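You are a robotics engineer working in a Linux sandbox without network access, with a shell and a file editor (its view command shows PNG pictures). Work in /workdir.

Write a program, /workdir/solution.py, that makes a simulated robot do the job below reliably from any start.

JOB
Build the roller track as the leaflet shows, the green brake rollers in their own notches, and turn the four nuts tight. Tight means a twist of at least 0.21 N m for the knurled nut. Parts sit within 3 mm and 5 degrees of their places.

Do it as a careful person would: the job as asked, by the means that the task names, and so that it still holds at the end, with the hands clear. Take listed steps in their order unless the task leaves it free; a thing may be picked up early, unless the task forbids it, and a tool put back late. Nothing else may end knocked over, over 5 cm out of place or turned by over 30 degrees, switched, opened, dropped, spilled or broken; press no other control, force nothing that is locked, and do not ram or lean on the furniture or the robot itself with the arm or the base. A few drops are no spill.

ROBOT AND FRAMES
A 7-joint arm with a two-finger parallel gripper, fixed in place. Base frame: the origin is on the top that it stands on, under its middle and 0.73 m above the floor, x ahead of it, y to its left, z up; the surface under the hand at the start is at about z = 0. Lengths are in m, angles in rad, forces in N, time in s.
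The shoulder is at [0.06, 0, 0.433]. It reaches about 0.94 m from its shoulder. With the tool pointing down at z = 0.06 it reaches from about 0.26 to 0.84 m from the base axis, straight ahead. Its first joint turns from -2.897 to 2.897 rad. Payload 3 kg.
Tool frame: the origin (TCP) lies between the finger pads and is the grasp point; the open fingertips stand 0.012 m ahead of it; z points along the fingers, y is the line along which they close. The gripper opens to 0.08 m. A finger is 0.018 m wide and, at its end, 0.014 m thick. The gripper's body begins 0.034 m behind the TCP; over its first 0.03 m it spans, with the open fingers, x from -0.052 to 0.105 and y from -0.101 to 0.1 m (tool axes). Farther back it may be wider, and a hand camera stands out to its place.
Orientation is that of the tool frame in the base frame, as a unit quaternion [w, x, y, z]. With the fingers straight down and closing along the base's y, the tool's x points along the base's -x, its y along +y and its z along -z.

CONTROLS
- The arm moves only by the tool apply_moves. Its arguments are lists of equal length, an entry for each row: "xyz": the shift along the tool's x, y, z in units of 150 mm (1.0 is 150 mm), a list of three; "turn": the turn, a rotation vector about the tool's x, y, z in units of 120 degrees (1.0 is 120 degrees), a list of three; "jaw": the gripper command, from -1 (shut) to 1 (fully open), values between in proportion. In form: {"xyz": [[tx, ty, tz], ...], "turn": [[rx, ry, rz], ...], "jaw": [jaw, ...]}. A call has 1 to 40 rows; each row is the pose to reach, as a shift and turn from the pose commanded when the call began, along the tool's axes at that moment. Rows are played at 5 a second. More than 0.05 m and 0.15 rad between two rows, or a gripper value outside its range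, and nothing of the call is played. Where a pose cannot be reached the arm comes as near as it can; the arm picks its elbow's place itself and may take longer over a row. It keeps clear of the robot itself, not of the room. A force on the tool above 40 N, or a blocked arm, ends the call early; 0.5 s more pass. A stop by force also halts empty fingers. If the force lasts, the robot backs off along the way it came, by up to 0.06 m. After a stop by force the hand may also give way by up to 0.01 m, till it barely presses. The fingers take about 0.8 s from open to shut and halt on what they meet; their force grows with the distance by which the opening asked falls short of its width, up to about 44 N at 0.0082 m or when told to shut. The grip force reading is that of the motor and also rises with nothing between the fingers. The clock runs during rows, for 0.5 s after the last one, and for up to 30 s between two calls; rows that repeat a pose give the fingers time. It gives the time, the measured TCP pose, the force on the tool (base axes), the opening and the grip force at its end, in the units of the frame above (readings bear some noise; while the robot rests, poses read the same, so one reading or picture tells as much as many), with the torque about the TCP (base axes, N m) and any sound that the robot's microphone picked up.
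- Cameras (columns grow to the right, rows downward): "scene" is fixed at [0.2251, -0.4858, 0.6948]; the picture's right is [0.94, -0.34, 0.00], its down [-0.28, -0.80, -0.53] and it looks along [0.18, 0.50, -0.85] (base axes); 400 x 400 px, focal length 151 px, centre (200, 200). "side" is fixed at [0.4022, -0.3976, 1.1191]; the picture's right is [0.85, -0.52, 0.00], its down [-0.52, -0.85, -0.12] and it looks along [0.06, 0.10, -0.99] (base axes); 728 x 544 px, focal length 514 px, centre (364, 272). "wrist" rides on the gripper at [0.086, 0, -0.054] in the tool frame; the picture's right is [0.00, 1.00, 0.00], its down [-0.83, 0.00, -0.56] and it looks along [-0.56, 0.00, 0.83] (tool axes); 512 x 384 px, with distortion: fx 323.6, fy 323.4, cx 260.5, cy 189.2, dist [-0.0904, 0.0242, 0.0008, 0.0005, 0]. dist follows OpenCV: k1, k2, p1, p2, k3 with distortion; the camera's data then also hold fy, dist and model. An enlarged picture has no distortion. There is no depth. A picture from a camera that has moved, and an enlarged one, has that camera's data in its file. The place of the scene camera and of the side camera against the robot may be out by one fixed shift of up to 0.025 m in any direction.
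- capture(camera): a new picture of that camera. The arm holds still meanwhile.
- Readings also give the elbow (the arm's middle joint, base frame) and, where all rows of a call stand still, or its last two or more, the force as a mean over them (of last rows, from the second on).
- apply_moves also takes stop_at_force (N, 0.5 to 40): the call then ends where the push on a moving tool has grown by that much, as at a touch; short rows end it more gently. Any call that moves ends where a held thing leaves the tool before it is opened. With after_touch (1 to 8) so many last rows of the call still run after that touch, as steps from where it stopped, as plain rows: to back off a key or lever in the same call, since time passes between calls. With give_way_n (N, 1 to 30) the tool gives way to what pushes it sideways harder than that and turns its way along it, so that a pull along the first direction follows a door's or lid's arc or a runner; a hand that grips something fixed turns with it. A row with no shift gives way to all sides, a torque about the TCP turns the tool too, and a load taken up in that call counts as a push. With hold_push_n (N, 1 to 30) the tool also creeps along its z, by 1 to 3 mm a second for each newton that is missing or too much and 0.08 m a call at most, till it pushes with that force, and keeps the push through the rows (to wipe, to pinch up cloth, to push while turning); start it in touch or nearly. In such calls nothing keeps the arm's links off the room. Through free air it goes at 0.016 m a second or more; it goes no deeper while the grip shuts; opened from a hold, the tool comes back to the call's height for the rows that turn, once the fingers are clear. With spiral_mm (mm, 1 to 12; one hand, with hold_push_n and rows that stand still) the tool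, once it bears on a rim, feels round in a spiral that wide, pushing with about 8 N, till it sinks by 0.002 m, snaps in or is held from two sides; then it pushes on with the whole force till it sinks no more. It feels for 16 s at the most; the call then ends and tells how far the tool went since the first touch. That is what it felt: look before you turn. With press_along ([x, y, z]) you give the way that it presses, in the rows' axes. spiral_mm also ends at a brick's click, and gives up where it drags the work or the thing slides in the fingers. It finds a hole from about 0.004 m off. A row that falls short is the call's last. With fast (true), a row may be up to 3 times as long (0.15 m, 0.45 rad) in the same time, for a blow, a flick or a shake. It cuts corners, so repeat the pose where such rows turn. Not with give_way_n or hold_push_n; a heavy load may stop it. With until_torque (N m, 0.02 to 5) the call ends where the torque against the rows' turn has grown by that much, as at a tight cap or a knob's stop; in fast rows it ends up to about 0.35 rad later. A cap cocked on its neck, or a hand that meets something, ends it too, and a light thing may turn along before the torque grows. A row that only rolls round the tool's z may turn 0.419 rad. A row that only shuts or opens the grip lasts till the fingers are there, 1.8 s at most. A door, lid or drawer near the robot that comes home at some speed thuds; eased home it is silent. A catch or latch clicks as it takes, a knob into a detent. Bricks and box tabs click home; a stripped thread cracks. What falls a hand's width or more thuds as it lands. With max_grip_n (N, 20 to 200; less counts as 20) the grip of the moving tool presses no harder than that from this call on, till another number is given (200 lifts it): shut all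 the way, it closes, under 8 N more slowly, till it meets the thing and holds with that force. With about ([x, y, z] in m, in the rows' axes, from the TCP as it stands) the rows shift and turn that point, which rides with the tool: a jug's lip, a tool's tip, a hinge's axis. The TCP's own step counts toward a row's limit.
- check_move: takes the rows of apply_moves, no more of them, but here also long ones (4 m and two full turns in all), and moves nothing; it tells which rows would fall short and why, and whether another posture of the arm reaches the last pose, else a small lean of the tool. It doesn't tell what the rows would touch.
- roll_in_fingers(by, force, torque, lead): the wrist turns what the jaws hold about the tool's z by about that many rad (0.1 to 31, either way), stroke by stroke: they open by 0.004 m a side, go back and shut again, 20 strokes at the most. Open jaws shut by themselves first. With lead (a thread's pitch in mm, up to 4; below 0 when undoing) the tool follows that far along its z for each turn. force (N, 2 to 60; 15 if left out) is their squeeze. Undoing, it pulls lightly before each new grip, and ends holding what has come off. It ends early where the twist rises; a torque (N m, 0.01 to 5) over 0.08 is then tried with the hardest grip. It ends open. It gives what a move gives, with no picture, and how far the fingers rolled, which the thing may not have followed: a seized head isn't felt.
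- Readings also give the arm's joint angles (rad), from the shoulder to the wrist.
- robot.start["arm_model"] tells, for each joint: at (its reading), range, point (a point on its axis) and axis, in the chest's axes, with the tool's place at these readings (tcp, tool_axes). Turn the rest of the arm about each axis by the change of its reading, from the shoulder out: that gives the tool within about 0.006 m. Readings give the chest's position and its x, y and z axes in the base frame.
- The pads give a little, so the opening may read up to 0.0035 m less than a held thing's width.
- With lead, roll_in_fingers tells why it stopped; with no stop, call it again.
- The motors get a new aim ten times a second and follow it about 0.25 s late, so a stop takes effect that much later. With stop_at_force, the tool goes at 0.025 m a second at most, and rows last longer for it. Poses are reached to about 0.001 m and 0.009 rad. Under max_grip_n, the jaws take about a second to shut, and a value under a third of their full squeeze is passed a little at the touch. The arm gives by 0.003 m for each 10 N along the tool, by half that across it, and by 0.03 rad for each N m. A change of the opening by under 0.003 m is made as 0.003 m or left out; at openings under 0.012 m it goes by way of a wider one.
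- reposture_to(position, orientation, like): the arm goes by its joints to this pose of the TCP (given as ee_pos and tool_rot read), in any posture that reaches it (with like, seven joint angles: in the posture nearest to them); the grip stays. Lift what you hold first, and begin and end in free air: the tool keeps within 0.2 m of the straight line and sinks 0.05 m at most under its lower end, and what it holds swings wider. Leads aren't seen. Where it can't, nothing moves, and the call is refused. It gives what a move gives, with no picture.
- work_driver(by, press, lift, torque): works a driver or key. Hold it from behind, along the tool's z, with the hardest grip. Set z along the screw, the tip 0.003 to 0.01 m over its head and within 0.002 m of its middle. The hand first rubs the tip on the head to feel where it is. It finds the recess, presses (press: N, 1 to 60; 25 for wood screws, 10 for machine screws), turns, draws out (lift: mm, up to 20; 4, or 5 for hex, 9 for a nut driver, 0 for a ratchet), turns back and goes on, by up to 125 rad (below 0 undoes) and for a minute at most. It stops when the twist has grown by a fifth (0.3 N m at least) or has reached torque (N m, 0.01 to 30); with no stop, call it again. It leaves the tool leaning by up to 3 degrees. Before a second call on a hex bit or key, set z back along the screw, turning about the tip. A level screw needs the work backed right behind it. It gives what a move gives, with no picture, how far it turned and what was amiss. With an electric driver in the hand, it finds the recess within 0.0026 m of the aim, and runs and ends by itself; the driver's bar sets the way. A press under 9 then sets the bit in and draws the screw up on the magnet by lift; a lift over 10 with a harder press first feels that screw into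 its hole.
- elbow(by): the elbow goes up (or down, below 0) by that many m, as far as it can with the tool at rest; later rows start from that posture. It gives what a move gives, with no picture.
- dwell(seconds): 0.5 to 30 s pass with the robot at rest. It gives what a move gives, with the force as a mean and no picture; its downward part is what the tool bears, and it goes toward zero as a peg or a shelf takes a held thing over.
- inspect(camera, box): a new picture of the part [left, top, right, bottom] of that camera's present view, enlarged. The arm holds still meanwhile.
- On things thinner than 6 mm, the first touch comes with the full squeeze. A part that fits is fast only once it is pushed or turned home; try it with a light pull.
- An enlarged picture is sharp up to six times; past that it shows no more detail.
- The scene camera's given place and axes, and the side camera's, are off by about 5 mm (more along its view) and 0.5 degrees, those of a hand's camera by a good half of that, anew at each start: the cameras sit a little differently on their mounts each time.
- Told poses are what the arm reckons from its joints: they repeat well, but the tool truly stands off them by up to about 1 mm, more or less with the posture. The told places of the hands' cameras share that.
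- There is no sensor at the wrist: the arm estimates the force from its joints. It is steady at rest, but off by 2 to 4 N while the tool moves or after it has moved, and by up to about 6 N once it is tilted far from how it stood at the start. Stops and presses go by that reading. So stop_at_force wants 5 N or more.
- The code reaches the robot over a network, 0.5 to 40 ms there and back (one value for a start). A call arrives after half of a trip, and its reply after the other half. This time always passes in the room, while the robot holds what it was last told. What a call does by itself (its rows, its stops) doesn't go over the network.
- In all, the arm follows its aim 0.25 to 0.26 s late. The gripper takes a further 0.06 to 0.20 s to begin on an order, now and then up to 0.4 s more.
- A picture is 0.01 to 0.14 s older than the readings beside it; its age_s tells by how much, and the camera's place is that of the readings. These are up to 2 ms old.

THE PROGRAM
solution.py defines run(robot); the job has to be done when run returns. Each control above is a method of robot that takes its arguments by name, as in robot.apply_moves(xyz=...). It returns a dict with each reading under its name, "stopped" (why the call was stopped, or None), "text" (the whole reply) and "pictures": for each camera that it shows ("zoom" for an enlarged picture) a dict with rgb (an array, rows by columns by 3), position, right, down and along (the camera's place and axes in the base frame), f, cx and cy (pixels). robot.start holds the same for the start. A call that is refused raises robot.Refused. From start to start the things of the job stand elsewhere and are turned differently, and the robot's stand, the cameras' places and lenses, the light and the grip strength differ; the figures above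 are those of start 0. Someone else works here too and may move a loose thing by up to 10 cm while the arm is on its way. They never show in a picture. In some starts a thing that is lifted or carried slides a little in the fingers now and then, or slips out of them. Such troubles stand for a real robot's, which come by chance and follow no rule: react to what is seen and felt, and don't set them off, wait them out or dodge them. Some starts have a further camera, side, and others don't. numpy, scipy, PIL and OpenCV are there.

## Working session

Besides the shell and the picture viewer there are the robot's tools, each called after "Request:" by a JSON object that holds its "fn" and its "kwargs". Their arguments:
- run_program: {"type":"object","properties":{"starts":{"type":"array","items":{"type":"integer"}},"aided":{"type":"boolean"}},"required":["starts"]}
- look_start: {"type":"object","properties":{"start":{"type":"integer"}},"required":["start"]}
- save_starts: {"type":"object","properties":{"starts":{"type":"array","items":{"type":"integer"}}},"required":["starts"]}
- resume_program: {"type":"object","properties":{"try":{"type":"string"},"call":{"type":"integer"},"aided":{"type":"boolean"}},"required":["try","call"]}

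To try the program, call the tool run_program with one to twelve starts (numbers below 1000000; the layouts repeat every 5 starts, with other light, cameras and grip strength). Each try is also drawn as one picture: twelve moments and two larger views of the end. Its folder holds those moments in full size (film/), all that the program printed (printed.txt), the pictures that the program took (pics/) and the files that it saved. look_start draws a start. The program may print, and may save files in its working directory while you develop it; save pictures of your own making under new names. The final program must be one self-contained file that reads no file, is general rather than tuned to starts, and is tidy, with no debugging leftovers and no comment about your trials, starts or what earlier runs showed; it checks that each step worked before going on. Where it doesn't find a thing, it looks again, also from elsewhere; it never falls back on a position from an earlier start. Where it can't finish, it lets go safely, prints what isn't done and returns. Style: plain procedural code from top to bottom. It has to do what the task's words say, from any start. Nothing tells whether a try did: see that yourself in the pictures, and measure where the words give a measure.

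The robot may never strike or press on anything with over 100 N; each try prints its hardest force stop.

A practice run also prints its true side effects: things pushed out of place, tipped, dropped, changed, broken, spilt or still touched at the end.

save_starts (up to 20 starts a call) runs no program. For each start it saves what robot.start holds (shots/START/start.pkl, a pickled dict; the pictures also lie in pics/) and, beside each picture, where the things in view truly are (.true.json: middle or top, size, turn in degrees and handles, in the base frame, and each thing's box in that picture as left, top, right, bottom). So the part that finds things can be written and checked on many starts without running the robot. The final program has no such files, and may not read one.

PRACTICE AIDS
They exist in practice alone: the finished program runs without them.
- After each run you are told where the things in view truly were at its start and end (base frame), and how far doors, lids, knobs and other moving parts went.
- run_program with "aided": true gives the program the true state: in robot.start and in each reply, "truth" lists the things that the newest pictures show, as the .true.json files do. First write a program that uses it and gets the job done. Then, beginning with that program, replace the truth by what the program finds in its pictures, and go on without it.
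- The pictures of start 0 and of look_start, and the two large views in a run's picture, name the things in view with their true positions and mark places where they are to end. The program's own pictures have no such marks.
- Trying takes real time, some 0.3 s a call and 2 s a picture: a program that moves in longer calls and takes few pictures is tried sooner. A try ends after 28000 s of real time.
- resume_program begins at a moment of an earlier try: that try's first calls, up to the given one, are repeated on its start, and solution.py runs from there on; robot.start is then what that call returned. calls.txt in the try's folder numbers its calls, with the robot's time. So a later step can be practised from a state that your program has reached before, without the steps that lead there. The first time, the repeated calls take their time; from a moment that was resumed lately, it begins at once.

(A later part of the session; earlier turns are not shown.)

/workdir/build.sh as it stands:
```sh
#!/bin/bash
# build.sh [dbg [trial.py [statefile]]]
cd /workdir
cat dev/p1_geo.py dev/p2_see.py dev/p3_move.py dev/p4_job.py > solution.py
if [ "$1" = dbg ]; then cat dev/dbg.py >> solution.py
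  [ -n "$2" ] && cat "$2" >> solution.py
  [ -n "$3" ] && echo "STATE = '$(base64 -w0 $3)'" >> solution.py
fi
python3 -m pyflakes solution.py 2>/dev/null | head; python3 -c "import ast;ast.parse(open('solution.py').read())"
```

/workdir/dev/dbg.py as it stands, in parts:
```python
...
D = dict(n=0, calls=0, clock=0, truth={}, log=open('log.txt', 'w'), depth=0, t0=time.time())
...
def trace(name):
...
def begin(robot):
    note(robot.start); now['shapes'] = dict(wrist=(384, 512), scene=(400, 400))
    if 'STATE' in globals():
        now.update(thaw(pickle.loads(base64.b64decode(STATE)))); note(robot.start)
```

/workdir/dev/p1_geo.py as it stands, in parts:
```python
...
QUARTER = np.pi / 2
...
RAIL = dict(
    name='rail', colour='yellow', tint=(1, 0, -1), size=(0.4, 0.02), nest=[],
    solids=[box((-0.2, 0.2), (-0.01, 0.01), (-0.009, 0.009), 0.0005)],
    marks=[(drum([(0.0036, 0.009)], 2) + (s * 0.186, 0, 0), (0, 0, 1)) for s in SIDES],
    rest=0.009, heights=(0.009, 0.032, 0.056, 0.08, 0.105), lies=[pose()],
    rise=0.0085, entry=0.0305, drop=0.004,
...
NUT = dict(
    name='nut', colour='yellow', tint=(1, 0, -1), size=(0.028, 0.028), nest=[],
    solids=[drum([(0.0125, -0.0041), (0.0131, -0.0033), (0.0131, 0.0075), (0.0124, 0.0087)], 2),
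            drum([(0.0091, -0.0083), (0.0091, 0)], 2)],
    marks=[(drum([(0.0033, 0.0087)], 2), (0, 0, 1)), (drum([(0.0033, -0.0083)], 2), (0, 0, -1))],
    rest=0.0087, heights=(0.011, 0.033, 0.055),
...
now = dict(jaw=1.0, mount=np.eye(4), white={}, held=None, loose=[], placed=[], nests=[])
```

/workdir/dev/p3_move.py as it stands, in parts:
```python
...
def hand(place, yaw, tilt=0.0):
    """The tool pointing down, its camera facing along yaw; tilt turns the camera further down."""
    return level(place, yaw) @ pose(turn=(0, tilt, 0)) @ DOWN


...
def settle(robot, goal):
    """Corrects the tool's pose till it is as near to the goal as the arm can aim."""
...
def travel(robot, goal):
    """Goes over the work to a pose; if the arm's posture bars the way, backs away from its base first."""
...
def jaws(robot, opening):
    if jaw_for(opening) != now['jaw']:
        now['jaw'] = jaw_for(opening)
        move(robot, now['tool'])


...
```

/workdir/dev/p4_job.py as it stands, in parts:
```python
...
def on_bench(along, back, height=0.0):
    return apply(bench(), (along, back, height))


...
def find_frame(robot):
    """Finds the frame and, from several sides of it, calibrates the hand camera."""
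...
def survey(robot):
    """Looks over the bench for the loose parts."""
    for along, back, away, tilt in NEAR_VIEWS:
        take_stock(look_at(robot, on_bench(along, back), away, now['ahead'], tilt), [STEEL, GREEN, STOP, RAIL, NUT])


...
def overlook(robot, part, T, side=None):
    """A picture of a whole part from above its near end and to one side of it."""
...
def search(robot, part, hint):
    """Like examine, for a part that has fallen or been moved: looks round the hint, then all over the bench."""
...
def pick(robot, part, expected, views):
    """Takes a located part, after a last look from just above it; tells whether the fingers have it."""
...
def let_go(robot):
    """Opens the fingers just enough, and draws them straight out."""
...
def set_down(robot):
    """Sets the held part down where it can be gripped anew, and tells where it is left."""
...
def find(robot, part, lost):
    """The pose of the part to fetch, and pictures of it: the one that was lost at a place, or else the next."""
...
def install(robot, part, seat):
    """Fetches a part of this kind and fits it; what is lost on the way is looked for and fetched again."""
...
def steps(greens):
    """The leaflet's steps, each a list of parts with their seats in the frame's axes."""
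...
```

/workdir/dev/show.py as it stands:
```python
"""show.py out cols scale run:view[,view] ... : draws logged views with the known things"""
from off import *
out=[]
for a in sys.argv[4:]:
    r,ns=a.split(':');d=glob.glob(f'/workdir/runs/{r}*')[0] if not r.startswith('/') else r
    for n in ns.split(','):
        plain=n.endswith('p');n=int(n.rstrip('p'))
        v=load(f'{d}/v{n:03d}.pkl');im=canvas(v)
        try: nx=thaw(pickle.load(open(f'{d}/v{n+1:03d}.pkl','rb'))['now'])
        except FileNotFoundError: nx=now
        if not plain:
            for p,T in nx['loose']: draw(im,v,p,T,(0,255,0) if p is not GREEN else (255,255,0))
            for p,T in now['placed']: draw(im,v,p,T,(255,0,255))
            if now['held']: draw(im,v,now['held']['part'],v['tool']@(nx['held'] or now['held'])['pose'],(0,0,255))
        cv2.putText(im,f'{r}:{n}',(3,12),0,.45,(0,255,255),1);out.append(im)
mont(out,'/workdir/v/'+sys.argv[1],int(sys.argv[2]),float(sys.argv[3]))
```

View /workdir/runs/048_start2/film.png

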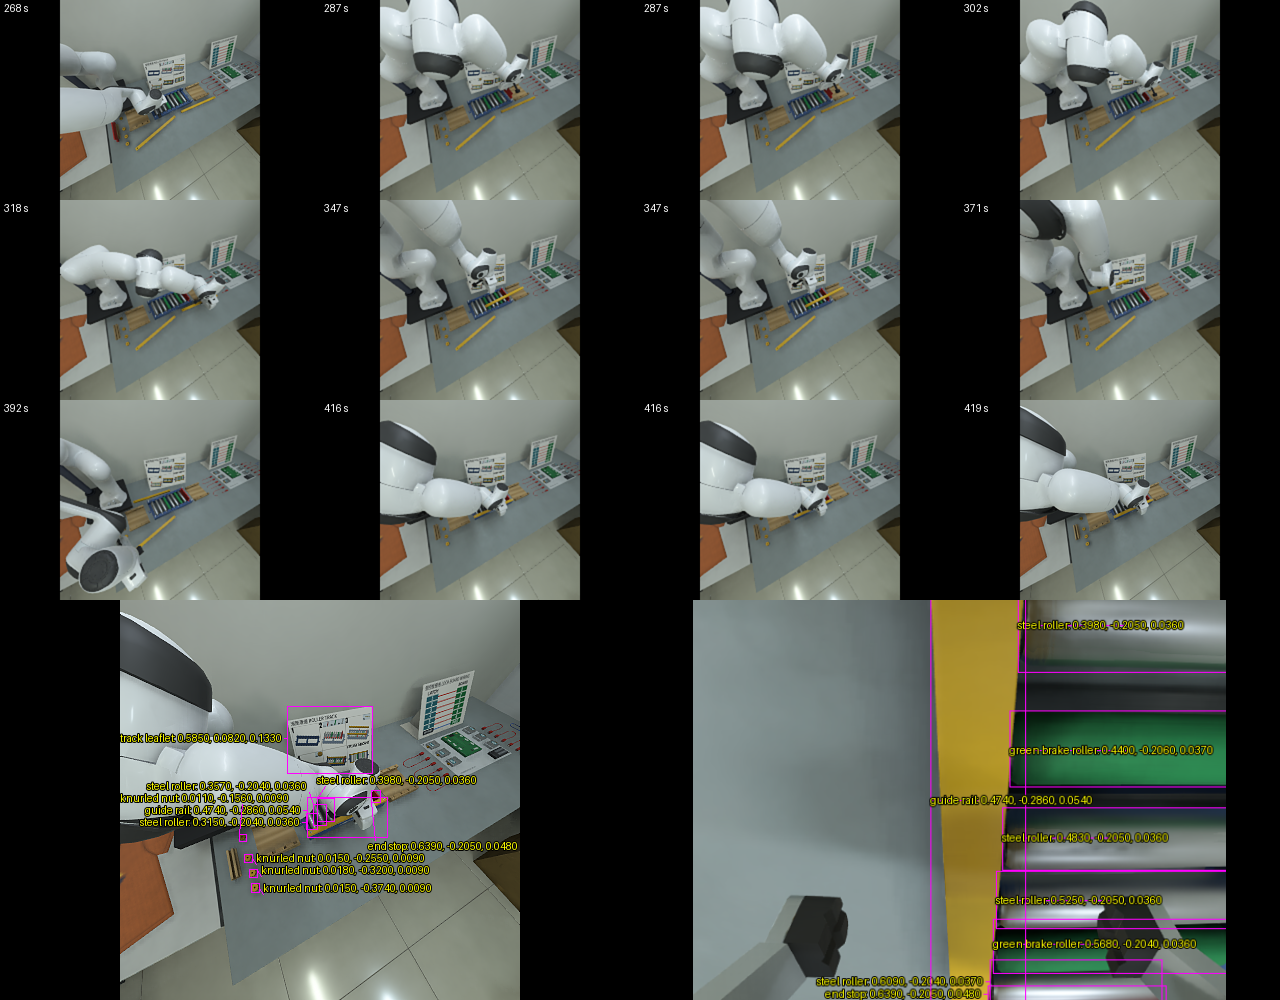

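```bash
cd /workdir; ./lg 048 0 20 170 | grep -v "view " | sed -e 's/ F \[/ F[/' | head -20; ./lg 042_start2 258 302 170 | grep -v "view \|detect_astray\|apply 1 " | sed -e 's/ F \[/ F[/'
```

```text
[ 0 0.0] install (,rail,[0.0,-81.0,54.0,0.0,0.0,0.0])
[ 1 387.3] . apply 1 [563.9,25.6,199.1,-9.6,0.6,0.9] w 0.0796 F[2.1,0.3,-0.2]
[ 1 387.3] locate (,rail,[238.8,-395.3,9.0,13.1,-0.0,-0.0])
[ 2 392.2] . apply 22 [94.7,-480.0,195.1,13.0,0.0,-0.1] w 0.0796 F[2.3,2.1,-1.0] q [0.4,-0.6,-2.0,2.4,-1.0,0.7,-1.1] 
[ 3 392.2] stock (view1,(rail)) rail [255,-392,9,13]
[ 3 392.2] <- locate ([255.1,-391.6,9.0,13.2,-0.0,0.0],(view1))
[ 3 392.2] pick (,rail,[255.1,-391.6,9.0,13.2,-0.0,0.0],(view1))
[ 4 392.2] handiest [255.1,-391.6,17.5,13.2,-0.0,0.0] 0.032
[ 5 394.8] . apply 9 [256.1,-391.3,52.6,13.4,0.0,-0.1] w 0.0796 F[0.9,0.4,0.4] q [1.1,-0.9,-2.4,2.3,-1.5,0.6,-0.3] 
[ 6 394.8] fit ((view2),rail,[255.1,-391.6,9.0,13.2,0.0,0.0]) -> ([255.3,-392.4,9.0,13.2,0.0,0.0],1)
[ 7 396.2] . apply 1 [255.9,-391.3,53.0,13.3,0.0,-0.1] w 0.0319 F[1.0,0.2,0.3]
[ 8 396.9] . apply 1 [255.4,-392.2,47.1,13.3,0.0,-0.1] w 0.0319 F[0.7,0.2,0.1]
[ 9 399.2] . apply 8 s9 [255.1,-392.3,17.8,13.4,0.0,-0.1] w 0.0319 F[1.7,2.2,-0.4] q [1.1,-1.0,-2.5,2.3,-1.6,0.5,-0.3] 
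[ 10 400.3] . apply 1 [255.1,-392.4,17.7,13.3,0.0,-0.1] w 0.0196 F[1.8,1.9,-0.6]
[ 11 401.2] . apply 2 [254.5,-392.0,49.7,13.3,0.0,-0.1] w 0.0196 F[0.5,0.0,-0.8]
[ 11 401.2] <- pick True
[ 11 401.2] insert (,[0.0,-81.0,54.0,0.0,0.0,0.0])
[ 12 404.5] . apply 10 [474.3,-288.5,113.3,-0.5,-0.3,0.1] w 0.0196 F[0.7,1.9,-1.5] q [1.5,-0.9,-2.2,2.2,-1.2,0.7,0.2] 
[ 13 404.5] truth held guide rail minus belief [0.4,0.5,0.4] yaw 0.0 tilt 0
[ 13 404.5] held [474.6,-288.6,105.7,-0.5,-0.2,0.1] in [0.2,-0.1,-7.6,-0.1,0.1,-0.0]
[ 258 302.3] sits_right (,end stop,[163.7,0.0,49.0,90.0,0.0,0.0])
[ 259 304.1] . apply 6 [547.6,-246.0,175.3,90.1,-0.1,-0.1] w 0.0799 F[1.2,2.0,0.4] q [1.8,-0.7,-2.3,2.2,-0.9,0.7,-1.5] 
[ 260 304.1] fit ((view46),end stop,[637.7,-206.1,49.0,89.8,0.0,0.0]) -> ([638.6,-205.8,48.9,89.7,-0.3,0.0],0.9673)
[ 260 304.1] <- sits_right True
[ 260 304.1] <- install True
[ 260 304.1] install (,rail,[0.0,81.0,54.0,0.0,0.0,0.0])
[ 260 304.1] locate (,rail,[724.9,-342.5,9.0,177.7,0.0,-0.0])
[ 261 307.5] . apply 14 [563.9,-386.6,193.9,-2.4,0.0,0.3] w 0.0799 F[1.5,1.7,0.6] q [1.9,-0.7,-2.5,1.9,-0.6,0.8,-0.2] 
[ 262 307.5] stock (view47,(rail)) rail [239,-395,9,13]; rail [727,-342,9,178]
[ 262 307.5] <- locate ([727.1,-342.2,9.0,177.9,0.0,0.0],(view47))
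[ 262 307.5] pick (,rail,[727.1,-342.2,9.0,177.9,0.0,0.0],(view47))
[ 263 307.5] handiest [727.1,-342.2,17.5,-2.1,-0.0,-0.0] 0.032
[ 264 310.1] . apply 9 [727.2,-342.9,52.6,-2.3,0.2,0.1] w 0.0799 F[0.5,1.4,-0.4] q [2.3,-1.4,-2.5,1.0,-0.8,1.0,-0.1] 
[ 265 311.2] . elbow 0 {'by': 0.1} [727.0,-343.3,52.9,-2.4,0.2,0.1] w 0.0799 F[1.6,2.7,-0.4] q [2.4,-1.3,-2.7,1.1,-0.5,0.9,-0.2] 
[ 266 311.2] fit ((view48),rail,[727.1,-342.2,9.0,177.9,0.0,0.0]) -> ([727.0,-343.0,9.0,177.8,0.0,0.0],1)
[ 270 316.4] . apply 8 s9 [727.4,-343.1,17.5,-2.3,-0.1,-0.6] w 0.0317 F[2.1,2.2,-0.7] q [2.3,-1.4,-2.5,1.0,-0.8,0.9,-0.1] 
[ 272 318.2] . apply 2 [727.3,-342.9,49.0,-2.3,-0.2,-0.1] w 0.0196 F[0.5,2.3,-1.9]
[ 272 318.2] <- pick True
[ 272 318.2] insert (,[0.0,81.0,54.0,0.0,0.0,0.0])
[ 273 319.3] . apply 8 [699.0,-318.3,113.8,-1.8,-0.2,-0.6] w 0.0 F[1.4,2.2,-0.2] q [2.2,-1.1,-2.4,1.4,-0.8,0.9,-0.0] stopped in row 4: the held thing left the tool; the 
[ 274 320.4] . apply 3 [698.9,-318.5,113.5,-1.8,-0.2,-0.5] w 0.0 F[1.6,2.9,-0.3]
[ 274 320.4] TESTDROP 6 [600.9,-233.7,112.5,178.8,0.3,-179.9]
[ 274 320.4] <- insert False
[ 275 321.8] search (,rail,[698.7,-318.6,105.0,-1.8,0.1,-0.5])
[ 276 325.1] . apply 14 [664.4,-475.8,399.7,89.8,-0.0,-0.2] w 0.0799 F[1.6,0.9,-1.7] q [2.0,-1.1,-2.1,0.9,-0.8,1.6,-2.0] 
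[ 277 325.1] examine (,rail,[729.6,-347.0,12.2,177.6,-1.1,-0.2])
[ 278 330.1] . apply 14 [567.3,-435.1,198.4,-2.3,0.1,-0.2] w 0.0799 F[1.0,2.1,0.0] q [1.8,-0.9,-2.3,1.7,-0.8,0.9,-0.2] 
[ 280 331.6] . apply 5 [570.8,-340.5,198.1,-2.5,-0.2,0.0] w 0.0799 F[0.2,0.9,0.3] q [1.8,-0.8,-2.3,1.9,-0.8,0.8,-0.1] 
[ 282 333.2] . apply 5 [573.7,-245.9,198.1,-2.1,0.2,0.1] w 0.0799 F[2.3,-1.6,0.5] q [1.8,-0.7,-2.2,2.1,-0.8,0.8,0.1] 
[ 283 333.2] <- examine ([728.3,-346.5,10.8,177.2,0.1,0.5],(view50,view51,view52))
[ 283 333.2] <- search ([728.3,-346.5,10.8,177.2,0.1,0.5],(view50,view51,view52))
[ 283 333.2] FOUND ([728.3,-346.5,10.8,177.2,0.1,0.5],('guide',[729,-345,9],-3,0,[1,1,-2]))
[ 283 333.2] pick (,rail,[728.3,-346.5,10.8,177.2,0.1,0.5],(view50,view51,view52))
[ 284 333.2] handiest [728.3,-346.4,19.3,-2.8,-0.1,-0.5] 0.032
[ 285 348.0] . apply 9 [728.2,-347.0,54.5,-3.0,-0.1,-0.3] w 0.0799 F[0.2,2.0,1.1] q [2.3,-1.4,-2.5,1.0,-0.9,1.0,-0.1] 
[ 286 349.1] . elbow 0 {'by': 0.1} [727.9,-347.4,54.2,-3.0,-0.1,-0.3] w 0.0799 F[1.0,2.2,0.8] q [2.4,-1.3,-2.7,1.1,-0.5,0.9,-0.2] 
[ 287 349.1] fit ((view53),rail,[728.3,-346.5,9.0,177.2,0.0,0.0]) -> ([728.3,-346.2,9.0,177.2,0.0,0.0],0.9932)
[ 292 355.6] . apply 8 s9 [728.3,-346.1,17.4,-3.0,0.1,0.2] w 0.0326 F[-0.6,-0.2,0.5] q [2.3,-1.5,-2.5,0.9,-0.8,1.0,-0.1] 
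[ 294 357.4] . apply 2 [727.8,-345.8,49.0,-3.0,-0.1,0.0] w 0.0196 F[0.7,1.3,-0.8]
[ 294 357.4] <- pick True
[ 294 357.4] insert (,[0.0,81.0,54.0,0.0,0.0,0.0])
[ 295 360.5] . apply 13 [476.0,-125.1,113.1,-0.2,-0.0,-0.1] w 0.0196 F[1.9,2.1,-1.8] q [1.9,-0.6,-2.4,2.5,-1.1,0.4,0.5] 
[ 296 360.5] truth held guide rail minus belief [1.9,0.1,0.9] yaw 0.0 tilt 0
[ 296 360.5] held [475.1,-125.3,106.5,-0.0,0.1,-0.1] in [-0.9,-0.1,-6.6,0.2,0.1,0.0]
[ 296 360.5] fit ((view54),frame,[474.0,-205.6,0.0,-0.2,0.0,0.0]) -> ([474.1,-205.7,0.0,-0.2,0.0,0.0],0.9167)
[ 296 360.5] <- aim [475.3,-124.5,60.6,179.6,0.1,-180.0]
[ 297 362.2] . apply 4 s15 [475.4,-124.6,94.8,-0.2,-0.0,-0.1] w 0.0196 F[1.6,1.7,-0.9]
[ 298 370.4] . apply 40 s9 [475.0,-124.5,61.9,-0.2,-0.2,0.0] w 0.0196 F[0.2,1.4,1.9] q [2.0,-0.8,-2.5,2.4,-1.4,0.4,0.7] stopped in row 38: TOUCH
[ 298 370.4] <- insert True
[ 300 372.8] . apply 2 [474.6,-124.6,91.1,-0.2,-0.2,0.0] w 0.0286 F[0.7,2.4,-1.1]
[ 301 373.9] sits_right (,rail,[0.0,81.0,54.0,0.0,0.0,0.0])
[ 302 373.9] fit ((view55),rail,[474.3,-124.6,54.0,-0.2,0.0,0.0]) -> ([474.3,-124.4,55.0,-0.2,-0.4,-0.0],0.9463)
[ 302 373.9] <- sits_right True
[ 302 373.9] <- install True
[ 302 373.9] RESULT rail True (274,[600,-233,112]) 1 [([729,-345,9],-3,0,[1,1,-2])]
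[ 302 373.9] install (,rail,[0.0,-81.0,54.0,0.0,0.0,0.0])
[ 302 373.9] locate (,rail,[238.8,-395.3,9.0,13.1,-0.0,-0.0])
```

```bash
cd /workdir; cat > dev/t_w.py <<'EOF'
# lays parts close to the frame's front wall, then lets install() recover them
MAXBAD = 14
def trial(robot):
    begin(robot)
    find_frame(robot); survey(robot)
    todo = steps([1, 4])
    rng = np.random.default_rng(int(time.time() * 1000) % 100000)
    for (part, seat), half, x in ((todo[1][0], .01, 0.0), (todo[0][0], .013, .1), (todo[2][0], .013, -.1)):
        T, views = find(robot, part, None)
        if not pick(robot, part, T, views): print('no pick'); continue
        goal = hand(on_bench(x, -(.0918 + half + rng.uniform(.002, .006)), .061), now['ahead'] - QUARTER)
        travel(robot, goal); settle(robot, goal)
        let_go(robot)
        first = [goal]
        _find = find
        globals()['find'] = lambda robot, part, lost: _find(robot, part, first.pop() if first else lost)
        if part is NUT:
            for _ in range(4):
                jaws(robot, .08); goal, views = search(robot, part, goal)
                ok = goal is not None and pick(robot, part, goal, views)
                if ok or goal is None: break
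        else: ok = install(robot, part, seat if part is RAIL else todo[0][2][1] if False else seat)
        globals()['find'] = _find
        print(D['calls'], part['name'], ok)
        if part is RAIL and ok:   # take it off again, so that the roller can go in
            _, T = now['placed'].pop()
            if pick(robot, RAIL, T, [overlook(robot, RAIL, T)]): now['loose'].append((RAIL, set_down(robot)))
trace('drag_clear')
SHOW = ('drag_clear',)
EOF
./build.sh dbg dev/t_w.py
```

```text
(no output)
```

Request:
{"fn": "run_program", "kwargs": {"starts": [0,3], "aided": true}}

```text
start 0: the program ran to its end; ended at 1326 s after 551 calls; force stops 1, the hardest at 40 N; side effects: none; picture: runs/049_start0/film.png
truly, at the start (base frame, m): steel roller middle [0.213, -0.208, 0.026], turned 0.0 degrees; steel roller middle [0.783, -0.208, 0.026], turned 0.0 degrees; steel roller middle [0.121, -0.208, 0.026], turned 0.0 degrees; green brake roller middle [0.829, -0.208, 0.026], turned 0.0 degrees; steel roller middle [0.737, -0.208, 0.026], turned 0.0 degrees; steel roller middle [0.075, -0.208, 0.026], turned 0.0 degrees; green brake roller middle [0.875, -0.208, 0.026], turned 0.0 degrees; steel roller middle [0.167, -0.208, 0.026], turned 0.0 degrees; end stop middle [-0.045, -0.25, 0.038], turned 0.0 degrees; guide rail middle [0.331, -0.405, 0.009], turned 6.0 degrees; guide rail middle [0.637, -0.343, 0.009], turned -1.0 degrees; knurled nut middle [-0.02, -0.379, 0.009], turned -91.0 degrees; knurled nut middle [0.08, -0.354, 0.009], turned -57.0 degrees; knurled nut middle [0.024, -0.289, 0.009], turned -117.0 degrees; knurled nut middle [0.006, -0.226, 0.009], turned -89.0 degrees; track leaflet middle [0.439, 0.022, 0.133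], turned -1.0 degrees
truly, at the end (base frame, m): steel roller middle [0.213, -0.208, 0.026], turned 0.0 degrees; steel roller middle [0.783, -0.208, 0.026], turned 0.0 degrees; steel roller middle [0.121, -0.208, 0.026], turned 0.0 degrees; green brake roller middle [0.829, -0.208, 0.026], turned 0.0 degrees; steel roller middle [0.737, -0.209, 0.026], turned -180.0 degrees; steel roller middle [0.075, -0.208, 0.026], turned 0.0 degrees; green brake roller middle [0.875, -0.208, 0.026], turned 0.0 degrees; steel roller middle [0.167, -0.208, 0.026], turned 0.0 degrees; end stop middle [-0.045, -0.25, 0.038], turned 0.0 degrees; guide rail middle [0.331, -0.405, 0.009], turned 6.0 degrees; guide rail middle [0.476, -0.123, 0.054], turned 0.0 degrees; knurled nut middle [-0.02, -0.379, 0.009], turned -91.0 degrees; knurled nut middle [0.128, -0.374, 0.009], turned -168.0 degrees; knurled nut middle [0.024, -0.289, 0.009], turned -117.0 degrees; knurled nut middle [0.006, -0.226, 0.009], turned -89.0 degrees
53 drag_clear rail, [493.8, -310.9, 9.9, -180.0, -0.2, 1 -> None
79 rail True
88 drag_clear rail, [474.5, -123.5, 54.0, -0.0, 0.0, 0.0 -> None
118 drag_clear steel roller, [574.3, -311.7, 12.9, 0.1, 0 -> None
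411 DROP steel roller [0.7155, -0.2084, 0.113]
539 steel roller False
549 DROP nut [0.0802, -0.3531, 0.0475]
no pick
clock 1326.2 calls 551 views 108 real 2209 j5 (0.709, 14)

start 3: the program ran to its end; ended at 1066 s after 465 calls; force stops 1, the hardest at 40 N; side effects: track nut00 is still touched; picture: runs/049_start3/film.png
truly, at the start (base frame, m): steel roller middle [0.213, -0.208, 0.026], turned 0.0 degrees; steel roller middle [0.783, -0.208, 0.026], turned 0.0 degrees; steel roller middle [0.121, -0.208, 0.026], turned 0.0 degrees; green brake roller middle [0.829, -0.208, 0.026], turned 0.0 degrees; steel roller middle [0.737, -0.208, 0.026], turned 0.0 degrees; steel roller middle [0.075, -0.208, 0.026], turned 0.0 degrees; green brake roller middle [0.875, -0.208, 0.026], turned 0.0 degrees; steel roller middle [0.167, -0.208, 0.026], turned 0.0 degrees; end stop middle [-0.045, -0.25, 0.038], turned 0.0 degrees; guide rail middle [0.254, -0.381, 0.009], turned 9.0 degrees; guide rail middle [0.689, -0.389, 0.009], turned 13.0 degrees; knurled nut middle [0.02, -0.406, 0.009], turned -85.0 degrees; knurled nut middle [-0.005, -0.29, 0.009], turned -92.0 degrees; knurled nut middle [0.023, -0.207, 0.009], turned -111.0 degrees; knurled nut middle [0.009, -0.142, 0.009], turned -52.0 degrees; track leaflet middle [0.399, 0.074, 0.133], turned 8.0 degrees
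truly, at the end (base frame, m): steel roller middle [0.609, -0.205, 0.037], turned 0.0 degrees; steel roller middle [0.598, -0.323, 0.013], turned -91.0 degrees; steel roller middle [0.121, -0.208, 0.026], turned 0.0 degrees; green brake roller middle [0.829, -0.208, 0.026], turned 0.0 degrees; steel roller middle [0.737, -0.208, 0.026], turned 0.0 degrees; steel roller middle [0.075, -0.208, 0.026], turned 0.0 degrees; green brake roller middle [0.875, -0.208, 0.026], turned 0.0 degrees; steel roller middle [0.167, -0.208, 0.026], turned 0.0 degrees; end stop middle [-0.045, -0.25, 0.038], turned 0.0 degrees; guide rail middle [0.257, -0.388, 0.009], turned 7.0 degrees; guide rail middle [0.424, -0.341, 0.009], turned -1.0 degrees; knurled nut middle [0.373, -0.316, 0.04], turned -151.0 degrees; knurled nut middle [-0.005, -0.29, 0.009], turned -92.0 degrees; knurled nut middle [0.023, -0.207, 0.009], turned -111.0 degrees; knurled nut middle [0.009, -0.142, 0.009], turned -52.0 degrees; track leaflet middle [0.399, 0.074, 0.133], turned 8.0 degrees
52 drag_clear rail, [439.1, -309.0, 9.3, 179.7, -0.1, 0. -> None
68 drag_clear rail, [443.3, -312.1, 11.1, 179.7, -0.1, 0 -> None
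294 rail False
335 drag_clear steel roller, [570.9, -310.7, 15.9, -0.3,  -> None
431 steel roller True
465 nut True
clock 1066.4 calls 465 views 156 real 1613 j5 (0.956, 420)
```

```bash
cd /workdir; F='view \|detect_astray\|apply 1 \|<- search\|examine\|apply [4-7] \|repos\|check'; ./lg 049_start3 36 120 150 | grep -v "$F" | sed -e 's/ F \[/ F[/' -e 's/ q \[.*\]//' | head -80
```

```text
[ 37 63.2] . apply 2 [475.6,-309.6,91.5,-0.3,0.0,0.1] w 0.0289 F[-0.3,0.2,0.1]
[ 38 64.5] install (,rail,[0.0,81.0,54.0,0.0,0.0,0.0])
[ 38 64.5] search (,rail,[474.6,-309.5,61.0,180.0,0.0,180.0])
[ 39 67.8] . apply 14 [475.0,-493.9,398.5,90.4,-0.2,-0.0] w 0.0798 F[-0.2,-1.2,-0.7] 
[ 41 72.6] . apply 14 [275.2,-400.4,198.8,-2.2,-0.1,-0.1] w 0.0798 F[0.7,-0.8,-0.3] 
[ 46 75.8] pick (,rail,[439.1,-309.0,9.3,179.7,-0.1,0.5],(view14,view15,view16))
[ 46 75.8] handiest False None
[ 46 75.8] drag_clear (,rail,[439.1,-309.0,9.3,179.7,-0.1,0.5])
[ 47 75.8] handiest [439.1,-309.0,30.3,89.7,0.0,0.0] 0.012
[ 49 95.1] . apply 15 [438.7,-309.8,65.2,89.5,-0.1,0.1] w 0.0 F[-0.4,-1.3,1.3] 
[ 50 98.5] . apply 14 s9 [438.8,-310.3,30.1,89.5,0.0,0.2] w 0.0 F[-0.9,-1.2,2.4] stopped in row 14: TOUCH
[ 51 100.6] . apply 14 {'hold_push_n': 8,'press_along': [-1.2003384954482367e-05,-0.0028287977209572363,0.9999959988716818]} [444.1,-315.2,30.1,89.5,0
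[ 52 102.3] <- drag_clear None
[ 52 102.3] <- pick False
[ 53 103.8] search (,rail,[439.1,-309.0,9.3,179.7,-0.1,0.5])
[ 54 106.8] . apply 12 [439.0,-492.8,399.9,90.2,0.0,0.0] w 0.08 F[0.2,-2.9,1.1] 
[ 57 113.0] . apply 14 [282.1,-404.9,196.4,-1.0,-0.1,0.1] w 0.08 F[-0.8,-1.1,-0.3] 
[ 62 116.1] pick (,rail,[443.3,-312.1,11.1,179.7,-0.1,0.6],(view18,view19,view20))
[ 62 116.1] handiest False None
[ 62 116.1] drag_clear (,rail,[443.3,-312.1,11.1,179.7,-0.1,0.6])
[ 63 116.1] handiest [443.3,-312.1,32.1,89.7,0.0,0.0] 0.012
[ 65 133.4] . apply 15 [444.4,-312.1,67.2,90.0,-0.1,-0.1] w 0.0 F[-1.7,-1.5,0.9] 
[ 66 136.9] . apply 14 s9 [443.7,-311.0,30.1,89.9,0.0,-0.0] w 0.0 F[-0.2,-0.6,2.9] stopped in row 14: TOUCH
[ 67 140.5] . apply 15 {'hold_push_n': 8,'press_along': [2.2758355216826357e-16,2.272621064731107e-16,1.0]} [423.7,-332.8,30.3,89.9,-0.0,-0.2] w 0.0 F
[ 68 142.2] <- drag_clear None
[ 68 142.2] <- pick False
[ 69 143.5] search (,rail,[443.3,-312.1,11.1,179.7,-0.1,0.6])
[ 70 146.4] . apply 12 [443.2,-495.7,398.4,89.9,-0.2,0.0] w 0.0798 F[-0.5,-2.5,-1.2] 
[ 72 151.2] . apply 14 [261.6,-428.7,197.3,-0.5,0.1,-0.0] w 0.0798 F[0.8,-2.3,1.0] 
[ 77 154.4] pick (,rail,[423.7,-334.3,9.4,0.6,0.1,-0.0],(view22,view23,view24))
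[ 78 154.4] handiest [443.7,-334.1,17.9,0.6,0.1,-0.0] 0.024
[ 79 166.8] . apply 10 [444.4,-334.2,68.3,0.6,-0.2,-0.1] w 0.0798 F[0.3,-0.7,0.9] 
[ 80 166.8] fit ((view25),rail,[423.7,-334.3,9.0,0.6,0.0,0.0]) -> ([423.7,-334.8,9.0,0.7,0.0,0.0],0.9054)
[ 82 169.2] . apply 2 [443.7,-334.4,48.0,0.6,-0.1,-0.1] w 0.0239 F[0.7,-0.7,-0.5]
[ 83 171.2] . apply 8 s9 [444.6,-335.4,30.0,0.6,-0.1,-0.1] w 0.0239 F[0.0,-1.0,1.4] stopped in row 7: TOUCH
[ 84 172.1] . apply 2 [443.5,-334.3,79.9,0.5,-0.1,-0.1] w 0.0239 F[-0.4,-0.3,1.9]
[ 84 172.1] <- pick False
[ 85 173.4] search (,rail,[423.7,-334.3,9.4,0.6,0.1,-0.0])
[ 86 176.7] . apply 14 [424.5,-519.3,398.7,90.2,-0.2,0.2] w 0.0797 F[-1.1,-0.8,1.2] 
[ 89 183.0] . apply 14 [257.6,-426.4,199.0,-1.3,-0.1,0.0] w 0.0797 F[0.8,-0.5,-0.8] 
[ 94 186.2] pick (,rail,[423.7,-334.3,9.5,0.6,0.1,0.8],(view27,view28,view29))
[ 95 186.2] handiest [443.7,-334.2,17.9,0.6,0.1,0.8] 0.024
[ 96 202.3] . apply 10 [445.2,-334.2,68.3,0.6,-0.2,0.9] w 0.0797 F[0.2,1.9,0.7] 
[ 97 202.3] fit ((view30),rail,[423.7,-334.3,9.0,0.6,0.0,0.0]) -> ([423.4,-334.5,9.0,0.6,0.0,0.0],0.8322)
[ 99 204.7] . apply 2 [443.4,-335.0,48.2,0.5,0.1,0.1] w 0.0242 F[0.7,-1.8,1.6]
[ 101 207.3] . apply 8 s9 [442.5,-335.5,30.3,0.5,0.1,-0.1] w 0.0242 F[-1.9,-1.1,1.1] stopped in row 7: TOUCH
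[ 102 208.2] . apply 2 [442.6,-333.3,80.2,0.6,0.1,0.0] w 0.0242 F[0.1,-0.5,0.2]
[ 102 208.2] <- pick False
[ 103 209.4] locate (,rail,[423.7,-334.3,9.5,0.6,0.1,0.8])
[ 104 211.5] . apply 8 [265.0,-386.0,195.9,0.6,0.0,0.0] w 0.0797 F[-1.6,-0.5,0.2] 
[ 105 211.5] stock (view31,(rail)) rail [230,-384,9,9]
[ 105 211.5] <- locate (None,None)
[ 105 211.5] locate (,rail,[229.7,-384.2,9.0,8.8,0.0,-0.0])
[ 106 213.7] . apply 8 [80.0,-458.4,195.4,8.7,-0.2,-0.2] w 0.0797 F[-0.1,-1.6,0.9] 
[ 107 213.7] stock (view32,(rail)) 
[ 107 213.7] <- locate (None,None)
[ 107 213.7] search (,rail,[229.7,-384.2,9.0,8.8,0.0,-0.0])
[ 108 217.0] . apply 13 [231.8,-567.0,398.1,90.3,-0.0,0.3] w 0.0797 F[-0.4,-1.6,1.4] 
[ 110 221.9] . apply 14 [162.3,-467.9,257.0,-2.2,-0.1,-0.1] w 0.0797 F[-0.3,-0.6,2.2] 
```

```bash
cd /workdir; F='view \|detect_astray\|apply 1 \|<- search\|examine\|apply [4-7] \|repos\|check'; ./lg 049_start0 100 200 150 | grep -v "$F" | sed -e 's/ F \[/ F[/' -e 's/ q \[.*\]//' | head -70
```

```text
[ 103 190.1] . apply 2 [575.1,-312.8,90.5,0.1,0.1,0.2] w 0.0298 F[-0.3,1.7,-0.6]
[ 104 191.2] install (,steel roller,[133.7,0.0,36.0,90.0,0.0,0.0])
[ 104 191.2] search (,steel roller,[574.8,-312.1,61.0,-179.8,0.0,180.0])
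[ 105 194.5] . apply 14 [574.1,-429.1,280.2,90.2,0.2,0.0] w 0.0798 F[-0.5,0.8,-0.6] 
[ 107 202.1] . apply 14 [536.2,-380.7,139.8,0.8,-0.2,0.1] w 0.0798 F[-0.3,1.3,-0.5] 
[ 112 205.2] pick (,steel roller,[574.3,-311.7,12.9,0.1,0.0,0.0],(view29,view30,view31))
[ 112 205.2] handiest False None
[ 112 205.2] drag_clear (,steel roller,[574.3,-311.7,12.9,0.1,0.0,0.0])
[ 113 205.2] handiest [574.3,-311.7,37.9,67.6,0.0,0.0] 0.007
[ 115 231.0] . apply 11 [575.1,-311.8,72.5,67.6,0.2,-0.0] w 0.0 F[-0.9,0.2,1.6] 
[ 116 234.9] . apply 14 s9 [575.7,-311.9,35.7,67.6,0.1,-0.2] w 0.0 F[-0.6,1.0,1.2] stopped in row 14: TOUCH
[ 117 238.2] . apply 14 {'hold_push_n': 8,'press_along': [-0.0022246651748873934,0.0033249941732577354,0.9999919976072846]} [576.3,-341.5,28.8,67.7,0.
[ 118 239.9] <- drag_clear None
[ 118 239.9] <- pick False
[ 119 241.3] search (,steel roller,[574.3,-311.7,12.9,0.1,0.0,0.0])
[ 120 243.4] . apply 8 [574.8,-429.2,281.2,90.5,0.0,-0.2] w 0.08 F[0.5,-0.8,-2.0] 
[ 122 252.6] . apply 19 [546.0,-444.7,137.6,-38.9,-0.0,0.3] w 0.08 F[-0.7,-0.1,0.4] 
[ 127 255.8] pick (,steel roller,[625.3,-412.2,12.5,140.6,0.4,-0.4],(view33,view34,view35))
[ 128 255.8] handiest [625.3,-412.2,16.5,-39.4,-0.4,0.4] 0.038
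[ 130 275.9] fit ((view33,view34,view35,view36),steel roller,[625.3,-412.2,12.5,140.6,0.4,-0.4]) -> ([625.5,-412.1,12.6,140.5,0.5,-0.4],0.6434)
[ 133 280.3] . apply 8 s9 [625.4,-412.4,16.6,-39.8,-0.7,0.5] w 0.0384 F[-0.9,-0.1,0.4] 
[ 135 282.2] . apply 2 [624.9,-412.0,48.2,-39.8,-0.7,0.5] w 0.0249 F[-1.8,1.2,-3.0]
[ 135 282.2] <- pick True
[ 135 282.2] insert (,[133.7,0.0,36.0,90.0,0.0,0.0])
[ 136 286.8] . apply 20 [607.9,-205.2,113.1,89.7,-0.8,-0.2] w 0.0249 F[0.0,1.1,-1.6] 
[ 137 286.8] truth held steel roller minus belief [0.1,-0.7,0.9] yaw -180.0 tilt 103
[ 137 286.8] held [607.9,-205.3,109.1,89.7,-0.6,-0.2] in [-0.2,0.0,-4.0,0.0,0.2,0.0]
[ 137 286.8] fit ((view37),frame,[474.4,-204.5,0.0,-0.0,0.0,0.0]) -> ([474.5,-204.5,0.0,-0.0,0.0,0.0],0.8687)
[ 137 286.8] <- aim [608.2,-204.4,40.0,-90.0,0.2,-180.0]
[ 138 290.1] . apply 12 s15 [608.6,-205.1,59.4,90.0,-0.6,0.1] w 0.025 F[0.2,-0.8,5.0] 
[ 143 294.3] . apply 24 s9 [607.5,-204.3,55.9,90.2,-0.1,0.1] w 0.025 F[1.5,0.5,0.8] stopped in row 4: TOUCH
[ 143 294.3] feel_in (,steel roller,0.04002)
[ 144 311.4] . apply 2 {'spiral_mm': 6,'hold_push_n': 12,'press_along': [0.0014164235106299053,-0.0014124223142717395,0.9999979994018211]} [611.0,-205
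[ 144 311.4] <- feel_in None
[ 147 313.5] truth held steel roller minus belief [-0.0,-1.0,1.4] yaw -153.0 tilt 111
[ 147 313.5] held [607.6,-205.9,108.8,89.2,-12.0,-0.0] in [-1.1,0.4,-2.8,-0.5,-11.8,0.0]
[ 147 313.5] fit ((view38),frame,[474.4,-204.5,0.0,-0.0,0.0,0.0]) -> ([474.3,-204.5,0.0,-0.0,0.0,0.0],0.8703)
[ 147 313.5] <- aim [608.3,-203.0,38.5,-89.6,-11.8,180.0]
[ 148 317.0] . apply 12 s15 [609.4,-203.0,59.1,90.4,11.0,-0.5] w 0.0252 F[-2.8,0.2,7.0] 
[ 150 319.2] . apply 24 s9 [608.7,-202.8,55.3,90.7,12.0,0.4] w 0.025 F[-1.2,0.1,1.8] stopped in row 5: TOUCH
[ 150 319.2] feel_in (,steel roller,0.03848)
[ 151 336.4] . apply 2 {'spiral_mm': 6,'hold_push_n': 12,'press_along': [-0.20817882550704891,-0.006812019091263624,0.9780670595651435]} [613.0,-204.6
[ 151 336.4] <- feel_in None
[ 152 337.1] <- insert False
[ 152 337.1] set_down ()
[ 153 337.1] handiest [737.0,-206.6,28.5,90.5,11.8,0.0] 0.032
[ 154 339.6] . apply 8 [737.0,-206.9,51.0,90.3,11.6,0.3] w 0.025 F[-1.3,1.2,-1.3] 
[ 155 343.1] . apply 13 s9 [736.9,-207.7,28.3,90.0,12.3,0.1] w 0.025 F[-0.8,1.2,1.4] stopped in row 13: TOUCH
[ 157 345.3] . apply 2 [736.2,-201.5,57.2,90.1,11.6,0.4] w 0.0301 F[-1.0,-0.5,-1.2]
[ 158 346.6] <- set_down [736.5,-209.4,25.8,89.5,0.5,0.0]
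[ 158 346.6] search (,steel roller,[736.5,-209.4,25.8,89.5,0.5,0.0])
[ 159 349.2] . apply 10 [736.2,-326.1,281.2,90.5,-0.2,-0.0] w 0.0796 F[-0.6,0.5,-1.9] 
[ 166 361.6] pick (,steel roller,[735.6,-209.1,26.1,89.9,-0.6,0.0],(view40,view41,view42))
[ 167 361.6] handiest [735.6,-209.2,30.1,89.9,-0.6,0.0] 0.033
[ 169 391.9] fit ((view43),steel roller,[735.6,-209.1,26.0,89.9,0.0,0.0]) -> ([735.7,-209.6,26.0,89.8,0.0,0.0],0.8952)
[ 173 396.9] . apply 8 s9 [735.1,-209.6,29.4,89.7,-0.2,-0.2] w 0.0334 F[-0.5,0.5,0.5] 
[ 175 398.9] . apply 2 [735.0,-209.5,61.5,89.8,-0.4,0.1] w 0.0249 F[-0.7,0.8,-3.2]
[ 175 398.9] <- pick True
[ 175 398.9] insert (,[133.7,0.0,36.0,90.0,0.0,0.0])
[ 177 400.9] truth held steel roller minus belief [0.2,0.3,-0.0] yaw 180.0 tilt 114
[ 177 400.9] held [607.8,-204.3,108.0,89.8,0.0,0.2] in [0.0,0.0,-4.0,0.0,0.4,0.0]
[ 177 400.9] fit ((view44),frame,[474.4,-204.5,0.0,-0.0,0.0,0.0]) -> ([474.3,-204.5,0.0,-0.0,0.0,0.0],0.857)
[ 177 400.9] <- aim [608.0,-204.6,40.0,-90.0,0.4,-180.0]
[ 178 404.2] . apply 12 s15 [609.5,-204.7,59.6,90.0,-0.9,-0.4] w 0.025 F[-0.2,1.3,5.2] 
[ 182 408.0] . apply 25 s9 [607.9,-204.2,55.8,90.6,-0.1,-0.1] w 0.025 F[3.2,0.8,0.6] stopped in row 6: TOUCH
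[ 182 408.0] feel_in (,steel roller,0.04)
[ 183 425.1] . apply 2 {'spiral_mm': 6,'hold_push_n': 12,'press_along': [0.0014063783157673745,0.0014223826209254667,0.9999979994618552]} [614.0,-203.
[ 183 425.1] <- feel_in None
[ 186 427.2] truth held steel roller minus belief [-0.3,-0.0,1.1] yaw -154.0 tilt 113
[ 186 427.2] held [607.0,-205.0,107.0,89.3,-12.5,-0.1] in [-0.1,0.3,-2.9,-0.5,-12.0,0.1]
```

```bash
cd /workdir/dev; python3 show.py a.png 3 0.8 049_start3:8,10,11,31,32,33
```

```text
(no output)
```

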